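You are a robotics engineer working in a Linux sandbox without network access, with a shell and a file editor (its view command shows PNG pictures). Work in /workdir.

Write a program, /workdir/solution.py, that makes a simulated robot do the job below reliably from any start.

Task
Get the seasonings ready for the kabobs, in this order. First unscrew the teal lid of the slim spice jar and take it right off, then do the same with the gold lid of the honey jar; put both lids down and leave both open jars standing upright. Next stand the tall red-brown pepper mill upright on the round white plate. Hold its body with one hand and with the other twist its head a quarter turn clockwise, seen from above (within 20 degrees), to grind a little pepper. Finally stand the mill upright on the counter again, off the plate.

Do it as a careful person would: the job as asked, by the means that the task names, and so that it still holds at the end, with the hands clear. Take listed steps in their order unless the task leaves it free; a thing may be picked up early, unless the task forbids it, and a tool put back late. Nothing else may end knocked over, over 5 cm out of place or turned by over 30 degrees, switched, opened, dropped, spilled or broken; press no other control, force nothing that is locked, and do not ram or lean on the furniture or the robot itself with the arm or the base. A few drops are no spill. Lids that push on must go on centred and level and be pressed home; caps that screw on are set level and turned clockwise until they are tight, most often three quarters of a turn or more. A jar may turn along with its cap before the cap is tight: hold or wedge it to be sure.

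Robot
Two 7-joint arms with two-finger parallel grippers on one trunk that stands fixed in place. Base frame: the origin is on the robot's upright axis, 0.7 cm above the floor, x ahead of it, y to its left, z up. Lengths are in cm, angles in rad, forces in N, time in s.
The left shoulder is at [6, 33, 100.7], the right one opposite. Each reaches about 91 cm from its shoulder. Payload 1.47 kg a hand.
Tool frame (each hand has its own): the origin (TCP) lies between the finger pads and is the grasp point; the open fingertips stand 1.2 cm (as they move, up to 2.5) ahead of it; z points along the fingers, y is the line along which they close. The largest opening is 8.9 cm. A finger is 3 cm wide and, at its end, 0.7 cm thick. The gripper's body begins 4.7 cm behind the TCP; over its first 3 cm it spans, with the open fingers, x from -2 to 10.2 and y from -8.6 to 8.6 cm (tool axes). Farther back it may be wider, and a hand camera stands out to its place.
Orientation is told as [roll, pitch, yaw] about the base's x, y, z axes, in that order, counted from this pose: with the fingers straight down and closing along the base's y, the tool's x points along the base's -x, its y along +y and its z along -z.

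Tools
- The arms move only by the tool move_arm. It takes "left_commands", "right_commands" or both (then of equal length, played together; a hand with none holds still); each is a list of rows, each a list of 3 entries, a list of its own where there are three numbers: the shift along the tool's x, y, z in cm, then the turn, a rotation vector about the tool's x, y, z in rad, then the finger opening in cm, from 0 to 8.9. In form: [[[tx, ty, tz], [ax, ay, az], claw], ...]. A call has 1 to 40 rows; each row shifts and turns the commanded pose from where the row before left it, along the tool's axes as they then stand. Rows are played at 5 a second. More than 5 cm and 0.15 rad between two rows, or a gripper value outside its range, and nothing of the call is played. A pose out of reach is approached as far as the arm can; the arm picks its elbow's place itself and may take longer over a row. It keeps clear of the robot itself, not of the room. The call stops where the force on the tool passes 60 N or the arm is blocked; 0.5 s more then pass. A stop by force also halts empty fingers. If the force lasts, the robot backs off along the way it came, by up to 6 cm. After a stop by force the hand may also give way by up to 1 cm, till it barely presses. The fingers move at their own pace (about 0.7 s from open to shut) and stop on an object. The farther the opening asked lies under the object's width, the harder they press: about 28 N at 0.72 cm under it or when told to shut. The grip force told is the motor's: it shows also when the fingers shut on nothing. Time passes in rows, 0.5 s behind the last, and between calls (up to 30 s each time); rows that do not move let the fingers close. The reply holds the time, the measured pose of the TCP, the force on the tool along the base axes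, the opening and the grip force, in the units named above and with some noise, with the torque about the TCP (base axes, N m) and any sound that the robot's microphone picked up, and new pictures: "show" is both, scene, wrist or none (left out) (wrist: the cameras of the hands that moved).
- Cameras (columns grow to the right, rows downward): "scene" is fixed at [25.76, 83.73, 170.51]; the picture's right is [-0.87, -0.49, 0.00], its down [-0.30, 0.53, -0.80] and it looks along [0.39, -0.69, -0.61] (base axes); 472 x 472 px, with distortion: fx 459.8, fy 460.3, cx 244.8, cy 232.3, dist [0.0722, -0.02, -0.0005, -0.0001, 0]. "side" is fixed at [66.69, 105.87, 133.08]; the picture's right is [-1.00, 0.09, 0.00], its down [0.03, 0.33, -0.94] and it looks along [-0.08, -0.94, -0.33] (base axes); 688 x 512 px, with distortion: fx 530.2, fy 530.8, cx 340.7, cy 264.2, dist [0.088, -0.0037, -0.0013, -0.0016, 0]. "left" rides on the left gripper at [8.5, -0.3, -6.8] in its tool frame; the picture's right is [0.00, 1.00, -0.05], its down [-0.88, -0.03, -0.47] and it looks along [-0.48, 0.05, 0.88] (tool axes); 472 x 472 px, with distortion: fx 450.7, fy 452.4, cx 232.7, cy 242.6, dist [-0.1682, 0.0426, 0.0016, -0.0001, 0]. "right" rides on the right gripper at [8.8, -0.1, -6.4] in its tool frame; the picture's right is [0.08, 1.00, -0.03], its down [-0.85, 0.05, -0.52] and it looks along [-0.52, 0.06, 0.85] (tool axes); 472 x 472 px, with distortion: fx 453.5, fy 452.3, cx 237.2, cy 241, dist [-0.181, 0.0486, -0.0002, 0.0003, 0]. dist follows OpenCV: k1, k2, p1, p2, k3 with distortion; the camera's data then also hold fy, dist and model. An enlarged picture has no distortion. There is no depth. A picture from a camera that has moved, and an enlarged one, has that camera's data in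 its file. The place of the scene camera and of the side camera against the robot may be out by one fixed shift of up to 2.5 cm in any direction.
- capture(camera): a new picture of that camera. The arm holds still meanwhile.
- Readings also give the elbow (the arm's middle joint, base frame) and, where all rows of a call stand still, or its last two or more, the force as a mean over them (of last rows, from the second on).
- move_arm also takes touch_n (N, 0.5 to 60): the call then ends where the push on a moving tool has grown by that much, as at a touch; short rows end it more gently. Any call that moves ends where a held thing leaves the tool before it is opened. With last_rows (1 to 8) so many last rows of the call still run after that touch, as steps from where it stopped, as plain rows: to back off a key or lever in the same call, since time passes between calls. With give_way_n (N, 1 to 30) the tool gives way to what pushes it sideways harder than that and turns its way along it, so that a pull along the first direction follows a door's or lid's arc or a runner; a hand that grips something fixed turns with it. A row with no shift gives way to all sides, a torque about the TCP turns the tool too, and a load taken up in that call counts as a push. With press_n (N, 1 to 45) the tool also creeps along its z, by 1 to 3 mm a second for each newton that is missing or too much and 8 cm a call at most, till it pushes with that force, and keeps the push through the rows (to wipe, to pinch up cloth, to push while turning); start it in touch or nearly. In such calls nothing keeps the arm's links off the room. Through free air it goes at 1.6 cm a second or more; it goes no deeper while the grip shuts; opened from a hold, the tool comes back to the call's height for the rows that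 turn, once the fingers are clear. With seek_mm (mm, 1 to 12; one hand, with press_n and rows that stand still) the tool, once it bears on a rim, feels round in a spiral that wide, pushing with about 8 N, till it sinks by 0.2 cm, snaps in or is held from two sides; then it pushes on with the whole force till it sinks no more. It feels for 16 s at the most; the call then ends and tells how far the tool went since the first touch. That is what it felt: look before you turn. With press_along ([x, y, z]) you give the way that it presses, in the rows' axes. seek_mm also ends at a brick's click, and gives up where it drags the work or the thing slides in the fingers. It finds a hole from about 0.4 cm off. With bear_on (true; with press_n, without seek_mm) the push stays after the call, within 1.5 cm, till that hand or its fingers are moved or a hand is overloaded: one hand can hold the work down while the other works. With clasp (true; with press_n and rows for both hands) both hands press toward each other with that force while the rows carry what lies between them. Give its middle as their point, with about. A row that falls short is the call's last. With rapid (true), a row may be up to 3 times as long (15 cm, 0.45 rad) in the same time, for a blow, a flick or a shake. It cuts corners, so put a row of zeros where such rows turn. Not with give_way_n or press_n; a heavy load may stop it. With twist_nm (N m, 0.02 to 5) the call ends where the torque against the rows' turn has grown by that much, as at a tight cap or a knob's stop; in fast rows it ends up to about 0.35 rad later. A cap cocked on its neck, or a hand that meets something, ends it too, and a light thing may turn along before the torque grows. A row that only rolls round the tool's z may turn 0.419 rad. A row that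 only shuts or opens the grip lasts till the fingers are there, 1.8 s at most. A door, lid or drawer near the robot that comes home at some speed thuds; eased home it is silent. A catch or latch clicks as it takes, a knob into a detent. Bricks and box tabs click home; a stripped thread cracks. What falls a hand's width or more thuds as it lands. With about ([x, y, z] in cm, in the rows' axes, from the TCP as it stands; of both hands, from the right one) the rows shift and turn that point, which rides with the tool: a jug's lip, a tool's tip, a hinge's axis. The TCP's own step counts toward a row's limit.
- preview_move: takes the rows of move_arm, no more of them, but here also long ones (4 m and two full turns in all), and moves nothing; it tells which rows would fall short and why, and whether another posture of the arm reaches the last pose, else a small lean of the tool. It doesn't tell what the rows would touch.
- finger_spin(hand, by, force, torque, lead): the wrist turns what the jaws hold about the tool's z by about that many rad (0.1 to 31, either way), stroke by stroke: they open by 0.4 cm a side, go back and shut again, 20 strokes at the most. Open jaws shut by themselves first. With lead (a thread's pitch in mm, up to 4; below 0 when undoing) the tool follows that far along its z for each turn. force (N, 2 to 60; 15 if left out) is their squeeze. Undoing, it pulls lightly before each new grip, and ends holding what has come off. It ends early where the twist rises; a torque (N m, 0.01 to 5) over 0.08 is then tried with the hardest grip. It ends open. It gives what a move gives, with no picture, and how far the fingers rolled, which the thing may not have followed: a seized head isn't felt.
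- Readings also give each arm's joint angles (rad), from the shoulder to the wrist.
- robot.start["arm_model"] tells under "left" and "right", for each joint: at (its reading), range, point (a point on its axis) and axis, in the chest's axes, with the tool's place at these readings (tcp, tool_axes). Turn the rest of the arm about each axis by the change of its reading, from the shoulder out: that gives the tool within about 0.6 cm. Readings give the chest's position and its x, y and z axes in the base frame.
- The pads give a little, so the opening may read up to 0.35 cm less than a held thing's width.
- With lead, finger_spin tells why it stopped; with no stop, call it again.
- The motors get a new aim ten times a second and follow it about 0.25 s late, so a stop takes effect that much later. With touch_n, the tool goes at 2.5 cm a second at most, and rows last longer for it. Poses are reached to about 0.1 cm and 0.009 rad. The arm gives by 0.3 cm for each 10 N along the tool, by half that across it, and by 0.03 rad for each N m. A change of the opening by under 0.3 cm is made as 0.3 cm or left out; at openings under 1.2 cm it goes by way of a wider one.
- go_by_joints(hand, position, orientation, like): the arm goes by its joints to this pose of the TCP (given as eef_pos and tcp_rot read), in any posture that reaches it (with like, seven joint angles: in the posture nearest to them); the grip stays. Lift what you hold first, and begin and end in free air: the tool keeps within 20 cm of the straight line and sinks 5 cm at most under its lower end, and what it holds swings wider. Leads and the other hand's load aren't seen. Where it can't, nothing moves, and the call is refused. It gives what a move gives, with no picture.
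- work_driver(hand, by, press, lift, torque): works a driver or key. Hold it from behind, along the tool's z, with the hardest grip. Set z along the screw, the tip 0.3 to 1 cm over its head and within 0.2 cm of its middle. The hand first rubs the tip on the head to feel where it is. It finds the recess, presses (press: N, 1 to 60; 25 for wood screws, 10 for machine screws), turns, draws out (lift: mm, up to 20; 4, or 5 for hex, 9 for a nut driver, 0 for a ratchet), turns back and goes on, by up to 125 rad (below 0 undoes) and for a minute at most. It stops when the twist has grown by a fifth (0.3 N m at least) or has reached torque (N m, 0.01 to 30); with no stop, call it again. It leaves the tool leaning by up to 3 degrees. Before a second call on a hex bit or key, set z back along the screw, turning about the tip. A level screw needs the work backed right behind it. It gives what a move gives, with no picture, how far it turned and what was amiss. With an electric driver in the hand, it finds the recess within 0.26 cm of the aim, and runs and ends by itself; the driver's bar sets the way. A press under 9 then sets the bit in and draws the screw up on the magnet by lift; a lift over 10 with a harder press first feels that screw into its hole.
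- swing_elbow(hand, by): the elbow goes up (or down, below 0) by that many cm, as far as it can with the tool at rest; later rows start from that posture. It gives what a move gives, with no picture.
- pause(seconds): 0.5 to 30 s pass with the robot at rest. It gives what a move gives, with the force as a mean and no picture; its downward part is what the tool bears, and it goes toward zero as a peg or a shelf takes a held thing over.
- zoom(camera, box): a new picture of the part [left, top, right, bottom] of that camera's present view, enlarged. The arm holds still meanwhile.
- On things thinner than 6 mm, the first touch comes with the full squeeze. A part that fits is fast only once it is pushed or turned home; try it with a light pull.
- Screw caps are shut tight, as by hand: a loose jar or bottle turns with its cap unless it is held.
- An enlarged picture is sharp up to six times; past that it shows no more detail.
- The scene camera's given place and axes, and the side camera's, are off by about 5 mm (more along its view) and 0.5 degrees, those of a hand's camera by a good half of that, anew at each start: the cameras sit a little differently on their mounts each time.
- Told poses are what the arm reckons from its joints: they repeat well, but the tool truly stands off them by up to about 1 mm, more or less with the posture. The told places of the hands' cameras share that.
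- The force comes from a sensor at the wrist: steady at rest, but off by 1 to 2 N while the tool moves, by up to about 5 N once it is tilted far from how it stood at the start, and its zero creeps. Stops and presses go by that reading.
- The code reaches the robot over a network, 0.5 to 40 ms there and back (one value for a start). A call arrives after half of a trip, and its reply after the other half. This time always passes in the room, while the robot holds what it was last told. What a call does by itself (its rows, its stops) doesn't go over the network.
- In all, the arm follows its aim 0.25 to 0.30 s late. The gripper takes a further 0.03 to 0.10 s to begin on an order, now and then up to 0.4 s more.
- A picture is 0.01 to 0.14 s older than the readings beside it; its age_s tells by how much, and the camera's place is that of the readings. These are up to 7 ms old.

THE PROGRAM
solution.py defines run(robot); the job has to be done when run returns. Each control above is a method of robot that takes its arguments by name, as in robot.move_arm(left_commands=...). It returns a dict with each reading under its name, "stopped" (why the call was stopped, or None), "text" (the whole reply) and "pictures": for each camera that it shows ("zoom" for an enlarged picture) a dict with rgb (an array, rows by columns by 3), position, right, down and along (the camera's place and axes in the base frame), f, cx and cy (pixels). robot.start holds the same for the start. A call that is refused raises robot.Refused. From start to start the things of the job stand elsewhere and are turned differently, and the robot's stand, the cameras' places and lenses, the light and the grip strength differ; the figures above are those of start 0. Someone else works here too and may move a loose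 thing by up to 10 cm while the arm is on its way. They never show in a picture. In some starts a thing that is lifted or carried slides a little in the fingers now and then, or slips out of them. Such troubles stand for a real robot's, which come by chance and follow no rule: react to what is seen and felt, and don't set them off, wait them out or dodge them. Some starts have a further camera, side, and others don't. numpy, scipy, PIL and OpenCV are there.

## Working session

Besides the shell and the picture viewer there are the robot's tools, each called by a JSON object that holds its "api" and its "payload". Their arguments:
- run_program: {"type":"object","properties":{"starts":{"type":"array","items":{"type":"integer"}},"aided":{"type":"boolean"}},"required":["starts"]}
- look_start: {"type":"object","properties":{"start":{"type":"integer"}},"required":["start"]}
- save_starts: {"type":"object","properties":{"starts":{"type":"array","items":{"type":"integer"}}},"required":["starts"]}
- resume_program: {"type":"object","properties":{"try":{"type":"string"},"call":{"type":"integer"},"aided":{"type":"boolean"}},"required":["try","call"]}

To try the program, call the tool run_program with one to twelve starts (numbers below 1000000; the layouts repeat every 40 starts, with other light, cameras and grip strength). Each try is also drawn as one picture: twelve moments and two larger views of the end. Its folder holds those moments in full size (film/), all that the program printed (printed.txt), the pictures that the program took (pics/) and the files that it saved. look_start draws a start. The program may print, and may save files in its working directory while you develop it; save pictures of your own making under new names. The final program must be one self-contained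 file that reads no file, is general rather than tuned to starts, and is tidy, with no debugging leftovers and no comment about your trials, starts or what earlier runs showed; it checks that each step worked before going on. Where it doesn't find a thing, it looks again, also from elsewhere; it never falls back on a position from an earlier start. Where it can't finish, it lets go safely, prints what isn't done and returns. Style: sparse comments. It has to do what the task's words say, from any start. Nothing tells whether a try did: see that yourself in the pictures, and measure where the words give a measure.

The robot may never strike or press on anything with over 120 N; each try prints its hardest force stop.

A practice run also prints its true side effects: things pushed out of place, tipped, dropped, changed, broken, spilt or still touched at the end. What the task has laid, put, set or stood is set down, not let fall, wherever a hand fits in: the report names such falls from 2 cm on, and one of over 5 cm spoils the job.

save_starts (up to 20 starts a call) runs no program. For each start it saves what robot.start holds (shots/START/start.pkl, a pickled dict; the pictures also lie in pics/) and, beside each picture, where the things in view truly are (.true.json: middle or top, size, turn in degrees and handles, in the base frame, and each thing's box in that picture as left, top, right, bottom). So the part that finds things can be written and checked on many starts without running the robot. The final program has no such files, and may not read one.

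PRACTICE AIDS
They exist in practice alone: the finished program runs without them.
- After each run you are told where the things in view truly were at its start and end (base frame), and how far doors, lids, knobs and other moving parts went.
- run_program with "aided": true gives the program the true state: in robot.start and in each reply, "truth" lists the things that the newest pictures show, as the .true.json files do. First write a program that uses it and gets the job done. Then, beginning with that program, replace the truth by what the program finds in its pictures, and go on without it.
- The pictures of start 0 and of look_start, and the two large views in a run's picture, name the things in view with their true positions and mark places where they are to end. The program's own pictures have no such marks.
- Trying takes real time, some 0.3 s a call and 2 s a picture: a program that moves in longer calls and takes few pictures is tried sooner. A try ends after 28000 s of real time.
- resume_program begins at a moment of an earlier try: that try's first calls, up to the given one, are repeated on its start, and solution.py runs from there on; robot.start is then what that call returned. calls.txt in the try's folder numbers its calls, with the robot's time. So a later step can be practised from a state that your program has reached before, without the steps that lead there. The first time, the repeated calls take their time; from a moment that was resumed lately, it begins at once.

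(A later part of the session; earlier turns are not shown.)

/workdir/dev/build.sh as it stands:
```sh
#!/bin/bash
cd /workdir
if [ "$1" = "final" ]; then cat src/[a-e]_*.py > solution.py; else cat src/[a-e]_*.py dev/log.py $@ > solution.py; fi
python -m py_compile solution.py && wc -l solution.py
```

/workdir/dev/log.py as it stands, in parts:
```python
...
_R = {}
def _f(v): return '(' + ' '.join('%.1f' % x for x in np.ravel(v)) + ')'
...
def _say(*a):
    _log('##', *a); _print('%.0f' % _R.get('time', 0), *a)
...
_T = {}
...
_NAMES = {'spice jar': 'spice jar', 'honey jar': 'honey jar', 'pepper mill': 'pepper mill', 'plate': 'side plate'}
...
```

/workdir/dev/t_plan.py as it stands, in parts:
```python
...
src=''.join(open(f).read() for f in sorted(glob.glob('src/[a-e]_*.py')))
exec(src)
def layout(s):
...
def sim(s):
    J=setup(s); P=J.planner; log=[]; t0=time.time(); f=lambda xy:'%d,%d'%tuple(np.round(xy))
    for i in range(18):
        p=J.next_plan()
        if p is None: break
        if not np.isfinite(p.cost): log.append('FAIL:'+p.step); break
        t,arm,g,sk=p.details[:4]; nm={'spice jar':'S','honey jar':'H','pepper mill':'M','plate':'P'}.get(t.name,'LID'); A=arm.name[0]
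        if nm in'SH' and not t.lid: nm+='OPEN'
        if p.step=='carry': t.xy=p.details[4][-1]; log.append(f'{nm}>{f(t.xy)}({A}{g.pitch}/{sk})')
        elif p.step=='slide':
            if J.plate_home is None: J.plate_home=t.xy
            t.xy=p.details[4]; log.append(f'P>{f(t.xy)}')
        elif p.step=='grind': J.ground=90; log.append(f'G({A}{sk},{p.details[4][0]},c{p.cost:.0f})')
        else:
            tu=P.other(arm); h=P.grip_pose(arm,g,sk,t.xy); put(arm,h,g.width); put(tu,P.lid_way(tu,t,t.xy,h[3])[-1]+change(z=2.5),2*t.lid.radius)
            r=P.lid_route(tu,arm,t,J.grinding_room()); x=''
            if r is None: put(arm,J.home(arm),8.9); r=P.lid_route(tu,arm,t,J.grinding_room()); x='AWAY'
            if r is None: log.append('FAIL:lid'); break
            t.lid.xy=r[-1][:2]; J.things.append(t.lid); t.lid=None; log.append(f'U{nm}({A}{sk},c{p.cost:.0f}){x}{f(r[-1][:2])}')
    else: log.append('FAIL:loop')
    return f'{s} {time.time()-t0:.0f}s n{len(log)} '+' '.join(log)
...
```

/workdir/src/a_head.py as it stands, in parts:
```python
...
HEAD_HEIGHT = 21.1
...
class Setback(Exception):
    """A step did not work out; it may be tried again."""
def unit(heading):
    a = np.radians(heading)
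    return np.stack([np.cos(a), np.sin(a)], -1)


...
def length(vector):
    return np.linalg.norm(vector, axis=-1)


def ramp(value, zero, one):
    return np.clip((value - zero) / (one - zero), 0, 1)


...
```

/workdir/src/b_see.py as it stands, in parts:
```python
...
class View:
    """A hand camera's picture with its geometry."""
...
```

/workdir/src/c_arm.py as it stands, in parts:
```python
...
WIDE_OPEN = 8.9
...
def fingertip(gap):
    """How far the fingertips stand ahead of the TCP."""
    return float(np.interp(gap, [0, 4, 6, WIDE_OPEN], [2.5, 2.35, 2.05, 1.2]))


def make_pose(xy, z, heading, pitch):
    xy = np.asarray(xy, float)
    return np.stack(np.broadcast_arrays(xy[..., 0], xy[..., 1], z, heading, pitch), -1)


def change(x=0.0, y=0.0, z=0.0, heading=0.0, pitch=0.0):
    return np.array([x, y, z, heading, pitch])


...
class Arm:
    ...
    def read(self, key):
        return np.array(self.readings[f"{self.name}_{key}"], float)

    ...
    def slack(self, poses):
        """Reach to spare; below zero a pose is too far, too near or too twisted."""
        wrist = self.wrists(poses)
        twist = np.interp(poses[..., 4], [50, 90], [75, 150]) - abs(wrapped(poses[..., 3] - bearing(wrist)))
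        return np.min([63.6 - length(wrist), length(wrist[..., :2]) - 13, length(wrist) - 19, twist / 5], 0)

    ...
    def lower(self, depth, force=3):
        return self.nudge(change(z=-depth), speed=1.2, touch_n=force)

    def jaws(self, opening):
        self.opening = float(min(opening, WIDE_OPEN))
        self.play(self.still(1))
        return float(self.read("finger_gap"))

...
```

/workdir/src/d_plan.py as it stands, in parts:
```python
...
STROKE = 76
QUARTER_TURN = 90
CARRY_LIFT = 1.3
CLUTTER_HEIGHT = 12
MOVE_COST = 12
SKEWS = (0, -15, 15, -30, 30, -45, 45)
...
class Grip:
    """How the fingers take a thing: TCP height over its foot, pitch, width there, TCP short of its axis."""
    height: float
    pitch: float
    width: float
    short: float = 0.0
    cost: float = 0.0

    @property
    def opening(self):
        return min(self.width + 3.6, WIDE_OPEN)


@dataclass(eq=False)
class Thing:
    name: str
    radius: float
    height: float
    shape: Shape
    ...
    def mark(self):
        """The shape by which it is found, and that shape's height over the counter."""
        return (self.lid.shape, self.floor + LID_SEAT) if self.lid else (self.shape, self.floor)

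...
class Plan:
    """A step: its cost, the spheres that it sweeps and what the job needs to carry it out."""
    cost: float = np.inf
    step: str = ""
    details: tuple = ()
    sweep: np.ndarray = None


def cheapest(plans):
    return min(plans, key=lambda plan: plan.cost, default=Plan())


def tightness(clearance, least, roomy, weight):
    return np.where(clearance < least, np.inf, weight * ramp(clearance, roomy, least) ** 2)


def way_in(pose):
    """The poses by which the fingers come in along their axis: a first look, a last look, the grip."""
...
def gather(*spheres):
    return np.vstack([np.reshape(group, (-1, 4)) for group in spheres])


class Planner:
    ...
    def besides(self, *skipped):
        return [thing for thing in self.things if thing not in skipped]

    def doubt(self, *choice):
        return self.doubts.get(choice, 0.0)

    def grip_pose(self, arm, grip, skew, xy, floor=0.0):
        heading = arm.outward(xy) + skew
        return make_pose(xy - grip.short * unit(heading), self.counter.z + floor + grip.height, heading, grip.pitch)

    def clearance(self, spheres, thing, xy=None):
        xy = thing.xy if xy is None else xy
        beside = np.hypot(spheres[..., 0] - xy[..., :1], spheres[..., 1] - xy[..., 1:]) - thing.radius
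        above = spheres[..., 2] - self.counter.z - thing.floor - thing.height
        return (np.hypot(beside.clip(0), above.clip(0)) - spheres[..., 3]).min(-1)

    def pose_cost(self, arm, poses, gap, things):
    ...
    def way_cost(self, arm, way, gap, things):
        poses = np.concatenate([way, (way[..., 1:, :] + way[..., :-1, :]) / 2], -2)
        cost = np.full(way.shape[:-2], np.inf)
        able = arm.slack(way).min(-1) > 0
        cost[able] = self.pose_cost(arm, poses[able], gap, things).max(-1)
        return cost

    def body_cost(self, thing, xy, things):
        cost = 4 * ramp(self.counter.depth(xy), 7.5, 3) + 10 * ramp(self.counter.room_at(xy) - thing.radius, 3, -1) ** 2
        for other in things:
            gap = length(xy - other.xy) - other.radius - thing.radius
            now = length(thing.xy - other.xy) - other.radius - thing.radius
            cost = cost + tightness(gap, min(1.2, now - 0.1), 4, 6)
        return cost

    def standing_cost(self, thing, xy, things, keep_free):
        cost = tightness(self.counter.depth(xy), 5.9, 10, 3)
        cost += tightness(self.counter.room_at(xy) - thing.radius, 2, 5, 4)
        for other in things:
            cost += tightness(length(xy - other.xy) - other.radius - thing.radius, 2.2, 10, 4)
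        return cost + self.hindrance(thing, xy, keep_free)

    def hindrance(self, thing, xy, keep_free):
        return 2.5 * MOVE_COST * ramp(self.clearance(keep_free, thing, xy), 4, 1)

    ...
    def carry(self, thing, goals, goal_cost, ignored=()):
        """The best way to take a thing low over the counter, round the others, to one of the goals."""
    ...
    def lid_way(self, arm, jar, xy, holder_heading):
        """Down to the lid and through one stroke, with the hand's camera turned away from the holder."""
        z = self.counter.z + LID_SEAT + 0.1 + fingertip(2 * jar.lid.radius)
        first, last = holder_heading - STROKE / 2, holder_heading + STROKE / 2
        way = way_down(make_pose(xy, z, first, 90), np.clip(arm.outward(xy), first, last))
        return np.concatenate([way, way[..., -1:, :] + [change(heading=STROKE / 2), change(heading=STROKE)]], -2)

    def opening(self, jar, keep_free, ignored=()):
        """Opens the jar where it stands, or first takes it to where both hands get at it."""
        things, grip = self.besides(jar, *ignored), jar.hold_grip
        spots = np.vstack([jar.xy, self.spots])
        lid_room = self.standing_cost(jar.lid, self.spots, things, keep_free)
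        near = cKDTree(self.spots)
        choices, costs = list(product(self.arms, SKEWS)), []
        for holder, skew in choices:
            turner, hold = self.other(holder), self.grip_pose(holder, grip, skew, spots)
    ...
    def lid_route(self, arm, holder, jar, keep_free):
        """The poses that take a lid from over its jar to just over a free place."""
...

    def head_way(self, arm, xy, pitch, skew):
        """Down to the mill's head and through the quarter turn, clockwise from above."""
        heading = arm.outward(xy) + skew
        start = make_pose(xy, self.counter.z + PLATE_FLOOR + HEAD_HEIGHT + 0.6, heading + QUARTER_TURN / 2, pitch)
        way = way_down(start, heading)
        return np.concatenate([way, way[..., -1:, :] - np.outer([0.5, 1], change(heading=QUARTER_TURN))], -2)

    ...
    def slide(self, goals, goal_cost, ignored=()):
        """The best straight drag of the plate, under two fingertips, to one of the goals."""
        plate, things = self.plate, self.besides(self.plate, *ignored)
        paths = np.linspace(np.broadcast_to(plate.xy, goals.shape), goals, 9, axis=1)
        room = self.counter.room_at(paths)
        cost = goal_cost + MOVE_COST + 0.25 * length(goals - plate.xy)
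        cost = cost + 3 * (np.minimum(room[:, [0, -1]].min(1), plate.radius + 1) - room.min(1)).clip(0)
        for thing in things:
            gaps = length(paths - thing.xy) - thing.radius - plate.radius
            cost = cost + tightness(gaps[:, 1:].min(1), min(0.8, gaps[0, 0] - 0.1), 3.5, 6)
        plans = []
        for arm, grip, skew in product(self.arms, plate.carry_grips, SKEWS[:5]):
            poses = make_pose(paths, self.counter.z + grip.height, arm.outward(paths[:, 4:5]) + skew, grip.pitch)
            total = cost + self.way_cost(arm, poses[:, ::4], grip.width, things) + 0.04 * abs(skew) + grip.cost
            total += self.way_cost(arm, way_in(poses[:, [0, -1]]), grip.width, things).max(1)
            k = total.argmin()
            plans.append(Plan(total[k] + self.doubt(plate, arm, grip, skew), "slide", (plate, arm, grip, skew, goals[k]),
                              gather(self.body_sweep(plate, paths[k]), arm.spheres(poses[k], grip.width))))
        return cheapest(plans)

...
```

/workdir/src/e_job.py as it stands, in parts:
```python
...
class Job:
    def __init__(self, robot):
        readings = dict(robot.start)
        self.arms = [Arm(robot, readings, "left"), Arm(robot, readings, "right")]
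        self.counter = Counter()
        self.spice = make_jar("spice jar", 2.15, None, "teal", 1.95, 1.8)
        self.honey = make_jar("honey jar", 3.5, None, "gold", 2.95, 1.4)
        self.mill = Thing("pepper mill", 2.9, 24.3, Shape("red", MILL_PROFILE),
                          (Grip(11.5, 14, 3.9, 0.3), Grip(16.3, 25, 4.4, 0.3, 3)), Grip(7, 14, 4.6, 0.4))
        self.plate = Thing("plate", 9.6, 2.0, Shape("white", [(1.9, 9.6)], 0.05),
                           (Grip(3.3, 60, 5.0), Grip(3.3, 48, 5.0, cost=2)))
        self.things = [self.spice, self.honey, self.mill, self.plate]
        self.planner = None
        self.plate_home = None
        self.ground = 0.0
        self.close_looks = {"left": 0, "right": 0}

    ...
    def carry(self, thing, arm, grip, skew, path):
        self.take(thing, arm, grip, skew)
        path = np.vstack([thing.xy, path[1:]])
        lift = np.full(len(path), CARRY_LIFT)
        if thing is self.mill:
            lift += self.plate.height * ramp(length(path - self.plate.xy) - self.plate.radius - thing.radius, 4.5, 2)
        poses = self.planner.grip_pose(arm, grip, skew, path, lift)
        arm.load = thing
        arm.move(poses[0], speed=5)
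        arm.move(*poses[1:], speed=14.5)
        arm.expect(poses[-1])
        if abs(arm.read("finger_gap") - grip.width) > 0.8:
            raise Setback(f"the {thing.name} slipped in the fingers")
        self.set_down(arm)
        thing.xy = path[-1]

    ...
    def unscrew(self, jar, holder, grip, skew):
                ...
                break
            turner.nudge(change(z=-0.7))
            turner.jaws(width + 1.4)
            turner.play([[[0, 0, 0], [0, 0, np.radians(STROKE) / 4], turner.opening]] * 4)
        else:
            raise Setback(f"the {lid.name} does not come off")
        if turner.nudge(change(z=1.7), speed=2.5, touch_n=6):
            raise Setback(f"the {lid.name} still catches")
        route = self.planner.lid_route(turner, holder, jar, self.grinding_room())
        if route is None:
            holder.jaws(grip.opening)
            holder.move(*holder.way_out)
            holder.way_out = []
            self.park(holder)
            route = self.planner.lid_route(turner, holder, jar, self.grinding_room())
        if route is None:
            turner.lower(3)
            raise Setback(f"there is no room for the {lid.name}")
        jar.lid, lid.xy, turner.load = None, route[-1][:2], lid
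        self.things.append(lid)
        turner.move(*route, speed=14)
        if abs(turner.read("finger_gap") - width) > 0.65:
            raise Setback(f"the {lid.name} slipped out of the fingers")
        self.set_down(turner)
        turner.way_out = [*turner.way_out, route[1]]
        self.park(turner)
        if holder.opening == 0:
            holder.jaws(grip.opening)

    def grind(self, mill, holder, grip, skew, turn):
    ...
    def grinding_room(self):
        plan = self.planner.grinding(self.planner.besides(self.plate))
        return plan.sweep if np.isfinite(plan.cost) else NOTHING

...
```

```bash
cd /workdir && export OMP_NUM_THREADS=1 OPENBLAS_NUM_THREADS=1 && cat > /tmp/d1.py <<'EOF'
import sys; sys.argv=['x','[]']
t=open('dev/t_plan.py').read().replace("exec(src)","""src=src.replace('        cost, route = min(routes','        print(np.sort(cost)[[0,50,100,249]], np.isfinite(total).sum(), np.isnan(total).sum(), [round(float(r[0]),1) for r in routes[:50]], spots[:5])\\n        cost, route = min(routes'); exec(src)""")
exec(t)
np.set_printoptions(precision=1,suppress=True,linewidth=200)
print(sim(17))
EOF
python /tmp/d1.py
```

```text
[ 2.   5.9  8.4 14.4] 24 0 [inf, inf, inf, inf, inf, inf, inf, 14.5, 13.9, inf, 14.0, 14.0, 14.0, 14.0, inf, 14.2, inf, 14.3, 14.4, 14.4, 14.4, 14.5, 14.5, 14.5, 14.6, 14.6, 14.7, 15.1, 15.1, 15.9, 16.3, 17.0, inf, inf, inf, inf, inf, inf, inf, inf, inf, inf, inf, inf, inf, inf, inf, inf, inf, inf] [[71.3 13.8]
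 [73.4 11.9]
 [73.3 13.9]
 [73.2 15.9]
 [71.4 11.8]]
[ 2.5  5.6  7.4 40.7] 0 0 [inf, inf, inf, inf, inf, inf, inf, inf, inf, inf, inf, inf, inf, inf, inf, inf, inf, inf, inf, inf, inf, inf, inf, inf, inf, inf, inf, inf, inf, inf, inf, inf, inf, inf, inf, inf, inf, inf, inf, inf, inf, inf, inf, inf, inf, inf, inf, inf, inf, inf] [[ 72.8 -14.2]
 [ 72.9 -16.2]
 [ 72.7 -12.2]
 [ 70.9 -16.3]
 [ 72.3  -4.2]]
[ 2.5  5.6  7.4 40.7] 0 0 [inf, inf, inf, inf, inf, inf, inf, inf, inf, inf, inf, inf, inf, inf, inf, inf, inf, inf, inf, inf, inf, inf, inf, inf, inf, inf, inf, inf, inf, inf, inf, inf, inf, inf, inf, inf, inf, inf, inf, inf, inf, inf, inf, inf, inf, inf, inf, inf, inf, inf] [[ 72.8 -14.2]
 [ 72.9 -16.2]
 [ 72.7 -12.2]
 [ 70.9 -16.3]
 [ 72.3  -4.2]]
17 3s n3 US(r-15,c8)69,14 H>63,-9(r25/0) FAIL:lid
```

```bash
cd /workdir && export OMP_NUM_THREADS=1 OPENBLAS_NUM_THREADS=1 && python - <<'EOF'
import re
p='src/d_plan.py'; s=open(p).read()
a=s.index('    def opening(self, jar, keep_free'); b=s.index('    def head_way(')
s=s[:a]+'''    def lid_route(self, arm, start, other_hand, jar, things, keep_free):
        """The poses that take a lid from over its jar to just over a free place."""
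        width, distance = 2 * jar.lid.radius, length(self.spots - start[:2])
        cost = self.standing_cost(jar.lid, self.spots, things, keep_free)
        cost += 0.2 * distance + tightness(distance - jar.radius - jar.lid.radius, 2.5, 6, 3)
        order = np.argsort(cost)[:150]
        spots, cost, distance = self.spots[order], cost[order], distance[order]
        aside = (spots - start[:2]) * (1 - 0.8 * (1 - 10 / distance.clip(1)).clip(0))[:, None]
        plans = []
        for heading in start[3] + np.arange(-120, 31, 30):
            turned = np.clip(heading, start[3] - STROKE, start[3])
            route = np.stack(np.broadcast_arrays(
                make_pose(start[:2], start[2], turned, 90), make_pose(start[:2] + aside, start[2] - 1, turned, 90),
                make_pose(spots, self.counter.z + fingertip(width) + 1.8, heading, 90)), 1)
            route[:, 1:, 4] -= np.clip(3 * (1.5 - arm.slack(route[:, 1:])), 0, [25, 12])
            poses = np.concatenate([np.linspace(route[:, k], route[:, k + 1], 5, axis=1)[:, 1:] for k in (0, 1)], 1)
            total = cost + self.pose_cost(arm, poses, width + 1.5, things).max(1)
            total += 0.01 * abs(heading - start[3]) + 0.2 * (90 - route[:, 2, 4])
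            for k in np.argsort(total):
                if total[k] >= cheapest(plans).cost:
                    break
                spheres = arm.spheres(poses[k], width + 1.5)
                apart = length(spheres[1:, :, None, :3] - other_hand[:, :3]) - spheres[1:, :, 3:] - other_hand[:, 3]
                least = min(apart.min(), self.clearance(spheres[3:], jar, start[:2]).min())
                plans.append(Plan(total[k] + tightness(least, 0.7, 2.5, 5), "", route[k], gather(spheres)))
        return cheapest(plans)

    def opening(self, jar, keep_free, ignored=()):
        """Opens the jar where it stands, or first takes it to where both hands get at it."""
        things, grip = self.besides(jar, *ignored), jar.hold_grip
        spots = np.vstack([jar.xy, self.spots])
        lid_room = self.standing_cost(jar.lid, self.spots, things, keep_free).clip(0, MOVE_COST)
        near = cKDTree(self.spots)
        choices, costs = list(product(self.arms, SKEWS)), []
        for holder, skew in choices:
            turner, hold = self.other(holder), self.grip_pose(holder, grip, skew, spots)
            cost = self.way_cost(holder, way_in(hold), grip.opening, things)
            cost += self.way_cost(turner, self.lid_way(turner, jar, spots, hold[:, 3]), WIDE_OPEN, things)
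            beside = spots[:, None] + 11 * unit(hold[:, 3:4] + np.arange(-90, 91, 30))
            cost += 0.5 * lid_room[near.query(beside)[1]].min(1)
            costs.append(cost + 0.04 * abs(skew) + self.doubt(jar, holder, grip, skew))
        work, picks = np.min(costs, 0), np.argmin(costs, 0)

        def unscrewing(k):
            holder, skew = choices[picks[k]]
            turner, hold = self.other(holder), self.grip_pose(holder, grip, skew, spots[k])
            way = self.lid_way(turner, jar, spots[k], hold[3])
            lid = self.lid_route(turner, way[-1] + change(z=LID_LIFT), holder.spheres(hold, grip.width),
                                 jar, things, keep_free)
            sweep = gather(holder.spheres(way_in(hold), grip.opening), turner.spheres(way, WIDE_OPEN), lid.sweep)
            return Plan(0.5 * max(lid.cost - MOVE_COST, 0), "unscrew", (jar, holder, grip, skew), sweep)

        best = unscrewing(0)
        best.cost += work[0] + self.hindrance(jar, spots[:1], keep_free)[0]
        goal_cost = work[1:] + self.standing_cost(jar, self.spots, things, keep_free)
        for _ in range(4):
            moved = self.carry(jar, self.spots, goal_cost, ignored)
            if moved.cost >= best.cost:
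                break
            goal = moved.details[-1][-1]
            there = unscrewing(length(spots - goal).argmin())
            moved.cost, moved.sweep = moved.cost + there.cost, gather(moved.sweep, there.sweep)
            best = cheapest([best, moved])
            if there.cost < 2:
                break
            goal_cost[length(self.spots - goal) < 4.5] += there.cost
        return best

'''+s[b:]
s=s.replace("    sweep: np.ndarray = None\n","    sweep: tuple = ()\n")
s=s.replace("CARRY_LIFT = 1.3\n","CARRY_LIFT = 1.3\nLID_LIFT = 2.5\n")
s=s.replace('''        for other in things:
            gap = length(xy - other.xy) - other.radius - thing.radius
            now = length(thing.xy - other.xy) - other.radius - thing.radius
            cost = cost + tightness(gap, min(1.2, now - 0.1), 4, 6)
''','''        for other in things:
            squeeze = tightness(other.gap(thing, xy), min(1.2, other.gap(thing, thing.xy) - 0.1), 4, 6)
            cost = cost + (squeeze.clip(0, 14) if other.flat else squeeze)
''')
s=s.replace("cost += tightness(length(xy - other.xy) - other.radius - thing.radius, 2.2, 10, 4)","cost += tightness(other.gap(thing, xy), 2.2, 10, 4)")
s=s.replace("gaps = length(paths - thing.xy) - thing.radius - plate.radius","gaps = thing.gap(plate, paths)")
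s=s.replace('''    @property
    def grips(self):''','''    @property
    def flat(self):
        return self.height < 2.5

    def gap(self, other, xy):
        """The room between this thing and the other one, if that stood at xy."""
        return length(xy - self.xy) - self.radius - other.radius

    @property
    def grips(self):''')
open(p,'w').write(s)

p='src/e_job.py'; s=open(p).read()
s=s.replace('''(Grip(11.5, 14, 3.9, 0.3), Grip(16.3, 25, 4.4, 0.3, 3)), Grip(7, 14, 4.6, 0.4))''','''(Grip(11.5, 14, 3.9, 0.3), Grip(16.3, 25, 4.4, 0.3, 3),
                           Grip(HEAD_HEIGHT + 0.3, 50, 5.6, 0.2, 9), Grip(HEAD_HEIGHT + 0.4, 68, 5.6, 0.1, 9)),
                          Grip(7, 14, 4.6, 0.4))''')
s=s.replace('''        lift = np.full(len(path), CARRY_LIFT)
        if thing is self.mill:
            lift += self.plate.height * ramp(length(path - self.plate.xy) - self.plate.radius - thing.radius, 4.5, 2)
''','''        lift = CARRY_LIFT + np.max([other.height * ramp(other.gap(thing, path), 3.5, 2)
                                    for other in self.planner.besides(thing) if other.flat], 0)
''')
a=s.index('        route = self.planner.lid_route(turner'); b=s.index('        jar.lid, lid.xy, turner.load')
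s=s[:a]+'''        route = self.planner.lid_route(turner, turner.pose, holder.spheres(holder.pose, grip.width), jar,
                                       self.planner.besides(jar), self.grinding_room()).details
        if not len(route):
            turner.lower(3)
            raise Setback(f"there is no room for the {lid.name}")
'''+s[b:]
s=s.replace('''        if holder.opening == 0:
            holder.jaws(grip.opening)
''','''        holder.jaws(grip.opening)
''')
open(p,'w').write(s)

p='dev/t_plan.py'; s=open(p).read()
a=s.index("            r=P.lid_route("); b=s.index("            if r is None: log.append('FAIL:lid')")
s=s[:a]+"            r=P.lid_route(tu,tu.pose,arm.spheres(h,g.width),t,P.besides(t),J.grinding_room()).details; x=''\n"+s[b:].replace("if r is None","if not len(r)")
open(p,'w').write(s)
EOF
time python dev/t_plan.py "range(40)"
```

```text
0 5s n9 S>62,6(r25/0) US(r0,c0)68,12 H>62,-12(r25/0) UH(l0,c0)68,-22 P>62,28 M>62,28(r25/0) G(r0,75,c1) M>74,16(l14/-15) P>66,45
1 6s n9 S>63,-7(l68/0) US(l30,c5)70,-1 H>61,8(r25/0) UH(r0,c0)69,15 P>59,30 M>59,30(r25/0) G(r0,90,c0) M>56,60(l14/-15) P>58,42
2 6s n9 S>61,4(l25/0) US(r0,c1)68,9 H>60,-10(l25/15) UH(l30,c2)71,-5 P>64,25 M>64,25(l25/0) G(r0,75,c1) M>74,47(l14/0) P>65,32
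3 5s n9 S>64,-11(l50/0) US(l0,c0)64,-20 UH(r0,c30)67,3 HOPEN>76,9(l25/0) P>67,23 M>67,23(r25/0) G(r0,62,c1) M>81,54(l14/0) P>65,49
4 5s n9 S>59,-12(l25/0) US(l0,c0)67,-14 H>61,4(l25/0) UH(r-15,c1)68,12 P>62,28 M>62,28(l25/0) G(r0,75,c1) M>71,-2(l25/0) P>67,45
5 7s n8 M>69,-6(r14/0) S>59,13(r25/0) US(r0,c1)66,20 H>63,-20(l50/0) UH(l15,c1)66,-32 M>59,36(l25/-15) G(r0,90,c6) M>55,57(l14/15)
6 6s n9 S>57,10(r25/0) US(r0,c0)64,17 H>60,-4(l68/0) UH(l30,c2)67,5 P>57,32 M>57,32(r25/0) G(r0,90,c0) M>70,21(r14/-30) P>53,56
7 5s n9 S>61,-19(l25/0) US(l0,c0)67,-27 H>61,5(l25/0) UH(r0,c0)69,14 P>60,29 M>60,29(r25/0) G(r0,90,c0) M>58,61(l14/-15) P>61,43
8 7s n10 S>61,4(l25/0) US(r0,c2)67,10 M>65,-40(r14/-15) H>62,-16(r25/0) UH(l0,c0)68,-26 P>64,26 M>64,26(r25/0) G(r0,75,c1) M>75,55(l14/0) P>64,42
9 4s n6 S>59,-35(r50/0) US(l0,c0)56,-45 UH(l15,c3)49,-32 M>70,-15(r68/0) G(l0,62,c1) M>86,-5(r14/0)
10 7s n9 S>59,5(l25/-15) US(r0,c0)56,17 H>62,-31(r50/0) UH(l15,c1)63,-43 P>57,33 M>57,33(r25/0) G(r0,90,c0) M>68,20(r14/-15) P>57,53
11 4s n6 S>61,8(r50/0) US(r-15,c1)67,14 UH(l0,c0)69,-4 M>59,31(l25/-15) G(r0,90,c0) M>63,52(l14/-15)
12 5s n9 S>59,-34(l25/15) US(l0,c0)64,-43 H>63,-9(l25/0) UH(l0,c0)60,-20 P>67,23 M>67,23(r25/0) G(r0,62,c1) M>69,45(l14/0) P>70,27
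13 4s n6 S>63,5(r25/0) US(r0,c1)72,8 UH(l0,c6)70,-8 M>61,26(r25/0) G(r0,90,c0) M>69,46(l14/15)
14 5s n9 S>65,-15(l50/0) US(l15,c1)71,-22 H>62,3(l25/0) UH(r0,c1)70,12 P>63,27 M>63,27(r25/0) G(r0,75,c1) M>73,54(l14/15) P>59,48
15 5s n8 S>62,5(l25/0) US(r-15,c1)68,12 UH(l0,c0)58,-25 P>63,27 M>63,27(r25/0) G(r0,75,c1) M>76,50(l14/15) P>63,41
16 6s n9 S>62,8(l25/0) US(r0,c0)67,16 H>63,-32(r68/30) UH(l15,c1)63,-46 P>61,30 M>61,30(l25/0) G(r0,90,c1) M>72,1(l25/0) P>64,58
17 6s n9 US(r0,c3)71,14 H>63,-9(r25/0) UH(l0,c0)72,-2 P>63,27 HOPEN>75,-18(l25/0) M>63,27(l14/15) G(r0,75,c1) M>61,57(l14/0) P>63,41
18 6s n9 S>65,-22(r25/0) US(l15,c1)65,-32 H>60,4(l25/0) UH(r0,c1)68,12 P>61,28 M>61,28(l25/0) G(r0,90,c1) M>71,-8(l25/0) P>65,56
19 5s n7 S>60,1(r25/15) US(r0,c2)68,7 H>62,-31(r25/0) UH(l15,c1)65,-45 M>61,24(r25/0) G(r0,75,c1) M>61,45(l14/-15)
20 6s n9 S>63,-16(r25/0) US(l15,c1)70,-22 H>61,-4(l25/0) UH(l0,c0)65,8 P>64,26 M>64,26(r25/0) G(r0,75,c1) M>61,58(l14/0) P>69,42
21 7s n9 S>63,-13(l50/0) US(l30,c2)71,-8 H>62,5(l25/0) UH(r0,c1)70,14 P>61,29 M>61,29(l25/0) G(r0,90,c1) M>58,13(l14/-15) P>58,53
22 4s n8 S>58,-36(r50/-15) US(l0,c0)66,-33 UH(l0,c1)51,-44 P>69,-16 M>69,-16(r50/-15) G(l0,62,c1) M>84,0(l14/0) P>71,-12
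23 6s n9 S>63,-25(r50/-15) US(l15,c1)66,-35 H>61,3(l25/0) UH(r0,c2)69,11 P>63,27 M>63,27(l25/0) G(r0,75,c1) M>62,57(l14/0) P>67,40
24 4s n8 S>62,-8(r25/0) US(l0,c0)68,-13 UH(r-30,c2)69,19 P>58,32 M>58,32(r25/0) G(r0,90,c0) M>55,58(l14/-15) P>57,42
25 10s n13 S>61,-4(l25/0) US(l0,c0)69,1 SOPEN>73,-11(l25/0) H>61,-4(l25/0) UH(l15,c3)62,8 P>65,26 LID>74,11(l62/-15) HOPEN>67,47(l25/0) M>65,26(l14/0) G(r0,75,c1) M>61,-8(l14/0) HOPEN>69,73(l25/0) P>69,56
26 4s n8 S>62,6(l25/0) US(r-15,c1)69,12 UH(l15,c1)65,-22 P>63,28 M>63,28(r25/0) G(r0,75,c1) M>75,15(l14/0) P>67,44
27 4s n6 S>63,8(l25/0) US(r-30,c2)69,14 UH(l15,c4)61,-18 M>65,31(l25/0) G(r0,75,c8) M>65,52(l14/0)
28 5s n8 H>69,-9(l25/15) S>63,7(l25/0) US(r0,c1)62,15 H>63,-7(r25/-30) UH(l15,c1)72,-4 M>66,30(l25/0) G(r0,75,c8) M>69,49(l14/0)
29 5s n8 S>62,-7(l50/0) US(l30,c2)70,0 UH(r0,c14)67,16 P>59,31 M>59,31(r25/0) G(r0,90,c1) M>57,59(l14/15) P>63,44
30 4s n7 S>64,13(l25/0) US(r-30,c2)70,19 H>60,-3(r25/0) UH(l0,c0)57,-15 M>62,34(l25/0) G(r0,75,c9) M>71,53(l14/15)
31 5s n9 S>61,4(l25/0) US(r-30,c5)67,10 H>63,-16(r25/0) UH(l0,c0)69,-8 P>64,26 M>64,26(r25/0) G(r0,75,c1) M>65,54(l14/0) P>67,36
32 5s n8 US(r0,c10)67,10 H>63,-12(r25/0) UH(l15,c1)71,-4 P>64,26 M>64,26(r25/0) G(r0,75,c1) M>75,13(l14/0) P>63,52
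33 6s n9 S>59,9(r25/-15) US(r0,c1)67,18 H>60,-5(r25/-15) UH(l30,c2)69,2 P>58,31 M>58,31(r25/0) G(r0,90,c0) M>68,58(l14/15) P>56,45
34 4s n8 US(r-30,c10)70,20 H>67,-20(r25/30) UH(l30,c1)72,-32 P>59,31 M>59,31(r14/0) G(r0,90,c0) M>62,-3(r14/0) P>60,55
35 4s n8 S>61,-20(l50/0) US(l0,c0)67,-28 UH(r0,c2)67,12 P>63,28 M>63,28(l25/0) G(r0,75,c1) M>71,58(l14/0) P>64,43
36 6s n9 S>60,3(l25/0) US(r0,c0)57,15 H>62,-13(l50/0) UH(l15,c1)70,-18 P>58,31 M>58,31(r25/0) G(r0,90,c0) M>55,61(l14/15) P>60,44
37 6s n9 S>63,-23(r50/-15) US(l15,c1)66,-32 H>64,14(r25/-15) UH(r-15,c1)72,20 P>59,31 M>59,31(r14/0) G(r0,90,c0) M>62,-1(r14/0) P>61,57
38 4s n6 H>41,-46(l25/0) US(l0,c2)55,-42 UH(l0,c0)36,-58 M>66,-17(r68/0) G(l0,62,c1) M>80,-1(l14/0)
39 5s n9 S>63,7(l25/-15) US(r0,c1)68,14 H>64,-13(r25/0) UH(l0,c0)64,-27 P>62,29 M>62,29(r25/0) G(r0,75,c1) M>70,56(l14/15) P>63,41
real	1m51.287s
user	3m36.941s
sys	0m0.637s
```

```bash
cd /workdir && cat > dev/keep.py <<'EOF'

import pickle as _pickle
_vinit = View.__init__
def _keep_init(self, picture, hand, tcp, tool, gap):
    _vinit(self, picture, hand, tcp, tool, gap)
    self.raw = dict(picture={**{k: v for k, v in picture.items() if k != 'rgb'}, 'png': cv2.imencode('.png', np.asarray(picture['rgb'], np.uint8))[1]}, hand=hand, tcp=tcp, tool=tool, gap=gap)
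View.__init__ = _keep_init
_bal = View.balance
def _keep_bal(self, rgb):
    _bal(self, rgb); self.raw['counter_rgb'] = rgb
View.balance = _keep_bal
_locate2 = Job.locate
_KEEP = open('looks.pkl', 'wb')
def _keep_locate(self, thing, views, *a, **k):
    prior = thing.xy
    ok = _locate2(self, thing, views, *a, **k)
    t = _T.get(_NAMES.get(thing.name))
    if len(views) == 1 or thing is self.spice:
        _pickle.dump(dict(name=thing.name, lidded=bool(thing.lid), prior=prior, floor=thing.floor, args=a, z=self.counter.z, mounts=dict(self.counter.mounts), inward=self.counter.inward, edge=self.counter.edge,
                          views=[v.raw for v in views], truth=dict(_T), known={x.name: x.xy for x in self.things}, opened=[j.name for j in (self.spice, self.honey) if not j.lid], time=_R.get('time'), ok=ok, xy=thing.xy), _KEEP); _KEEP.flush()
    if _FIX and t and thing.mark[0] is not None and (not ok or length(thing.xy - t['centre'][:2]) > 0.6):
        _say('TRUTH USED', thing.name, ok, _f(thing.xy) if ok else '', _f(t['centre']))
        thing.xy = np.array(t['centre'][:2]); ok = True
    return ok
Job.locate = _keep_locate
_FIX = False
EOF
echo "_FIX = True" > dev/fix.py; dev/build.sh dev/keep.py dev/fix.py
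```

```text
1353 solution.py
```

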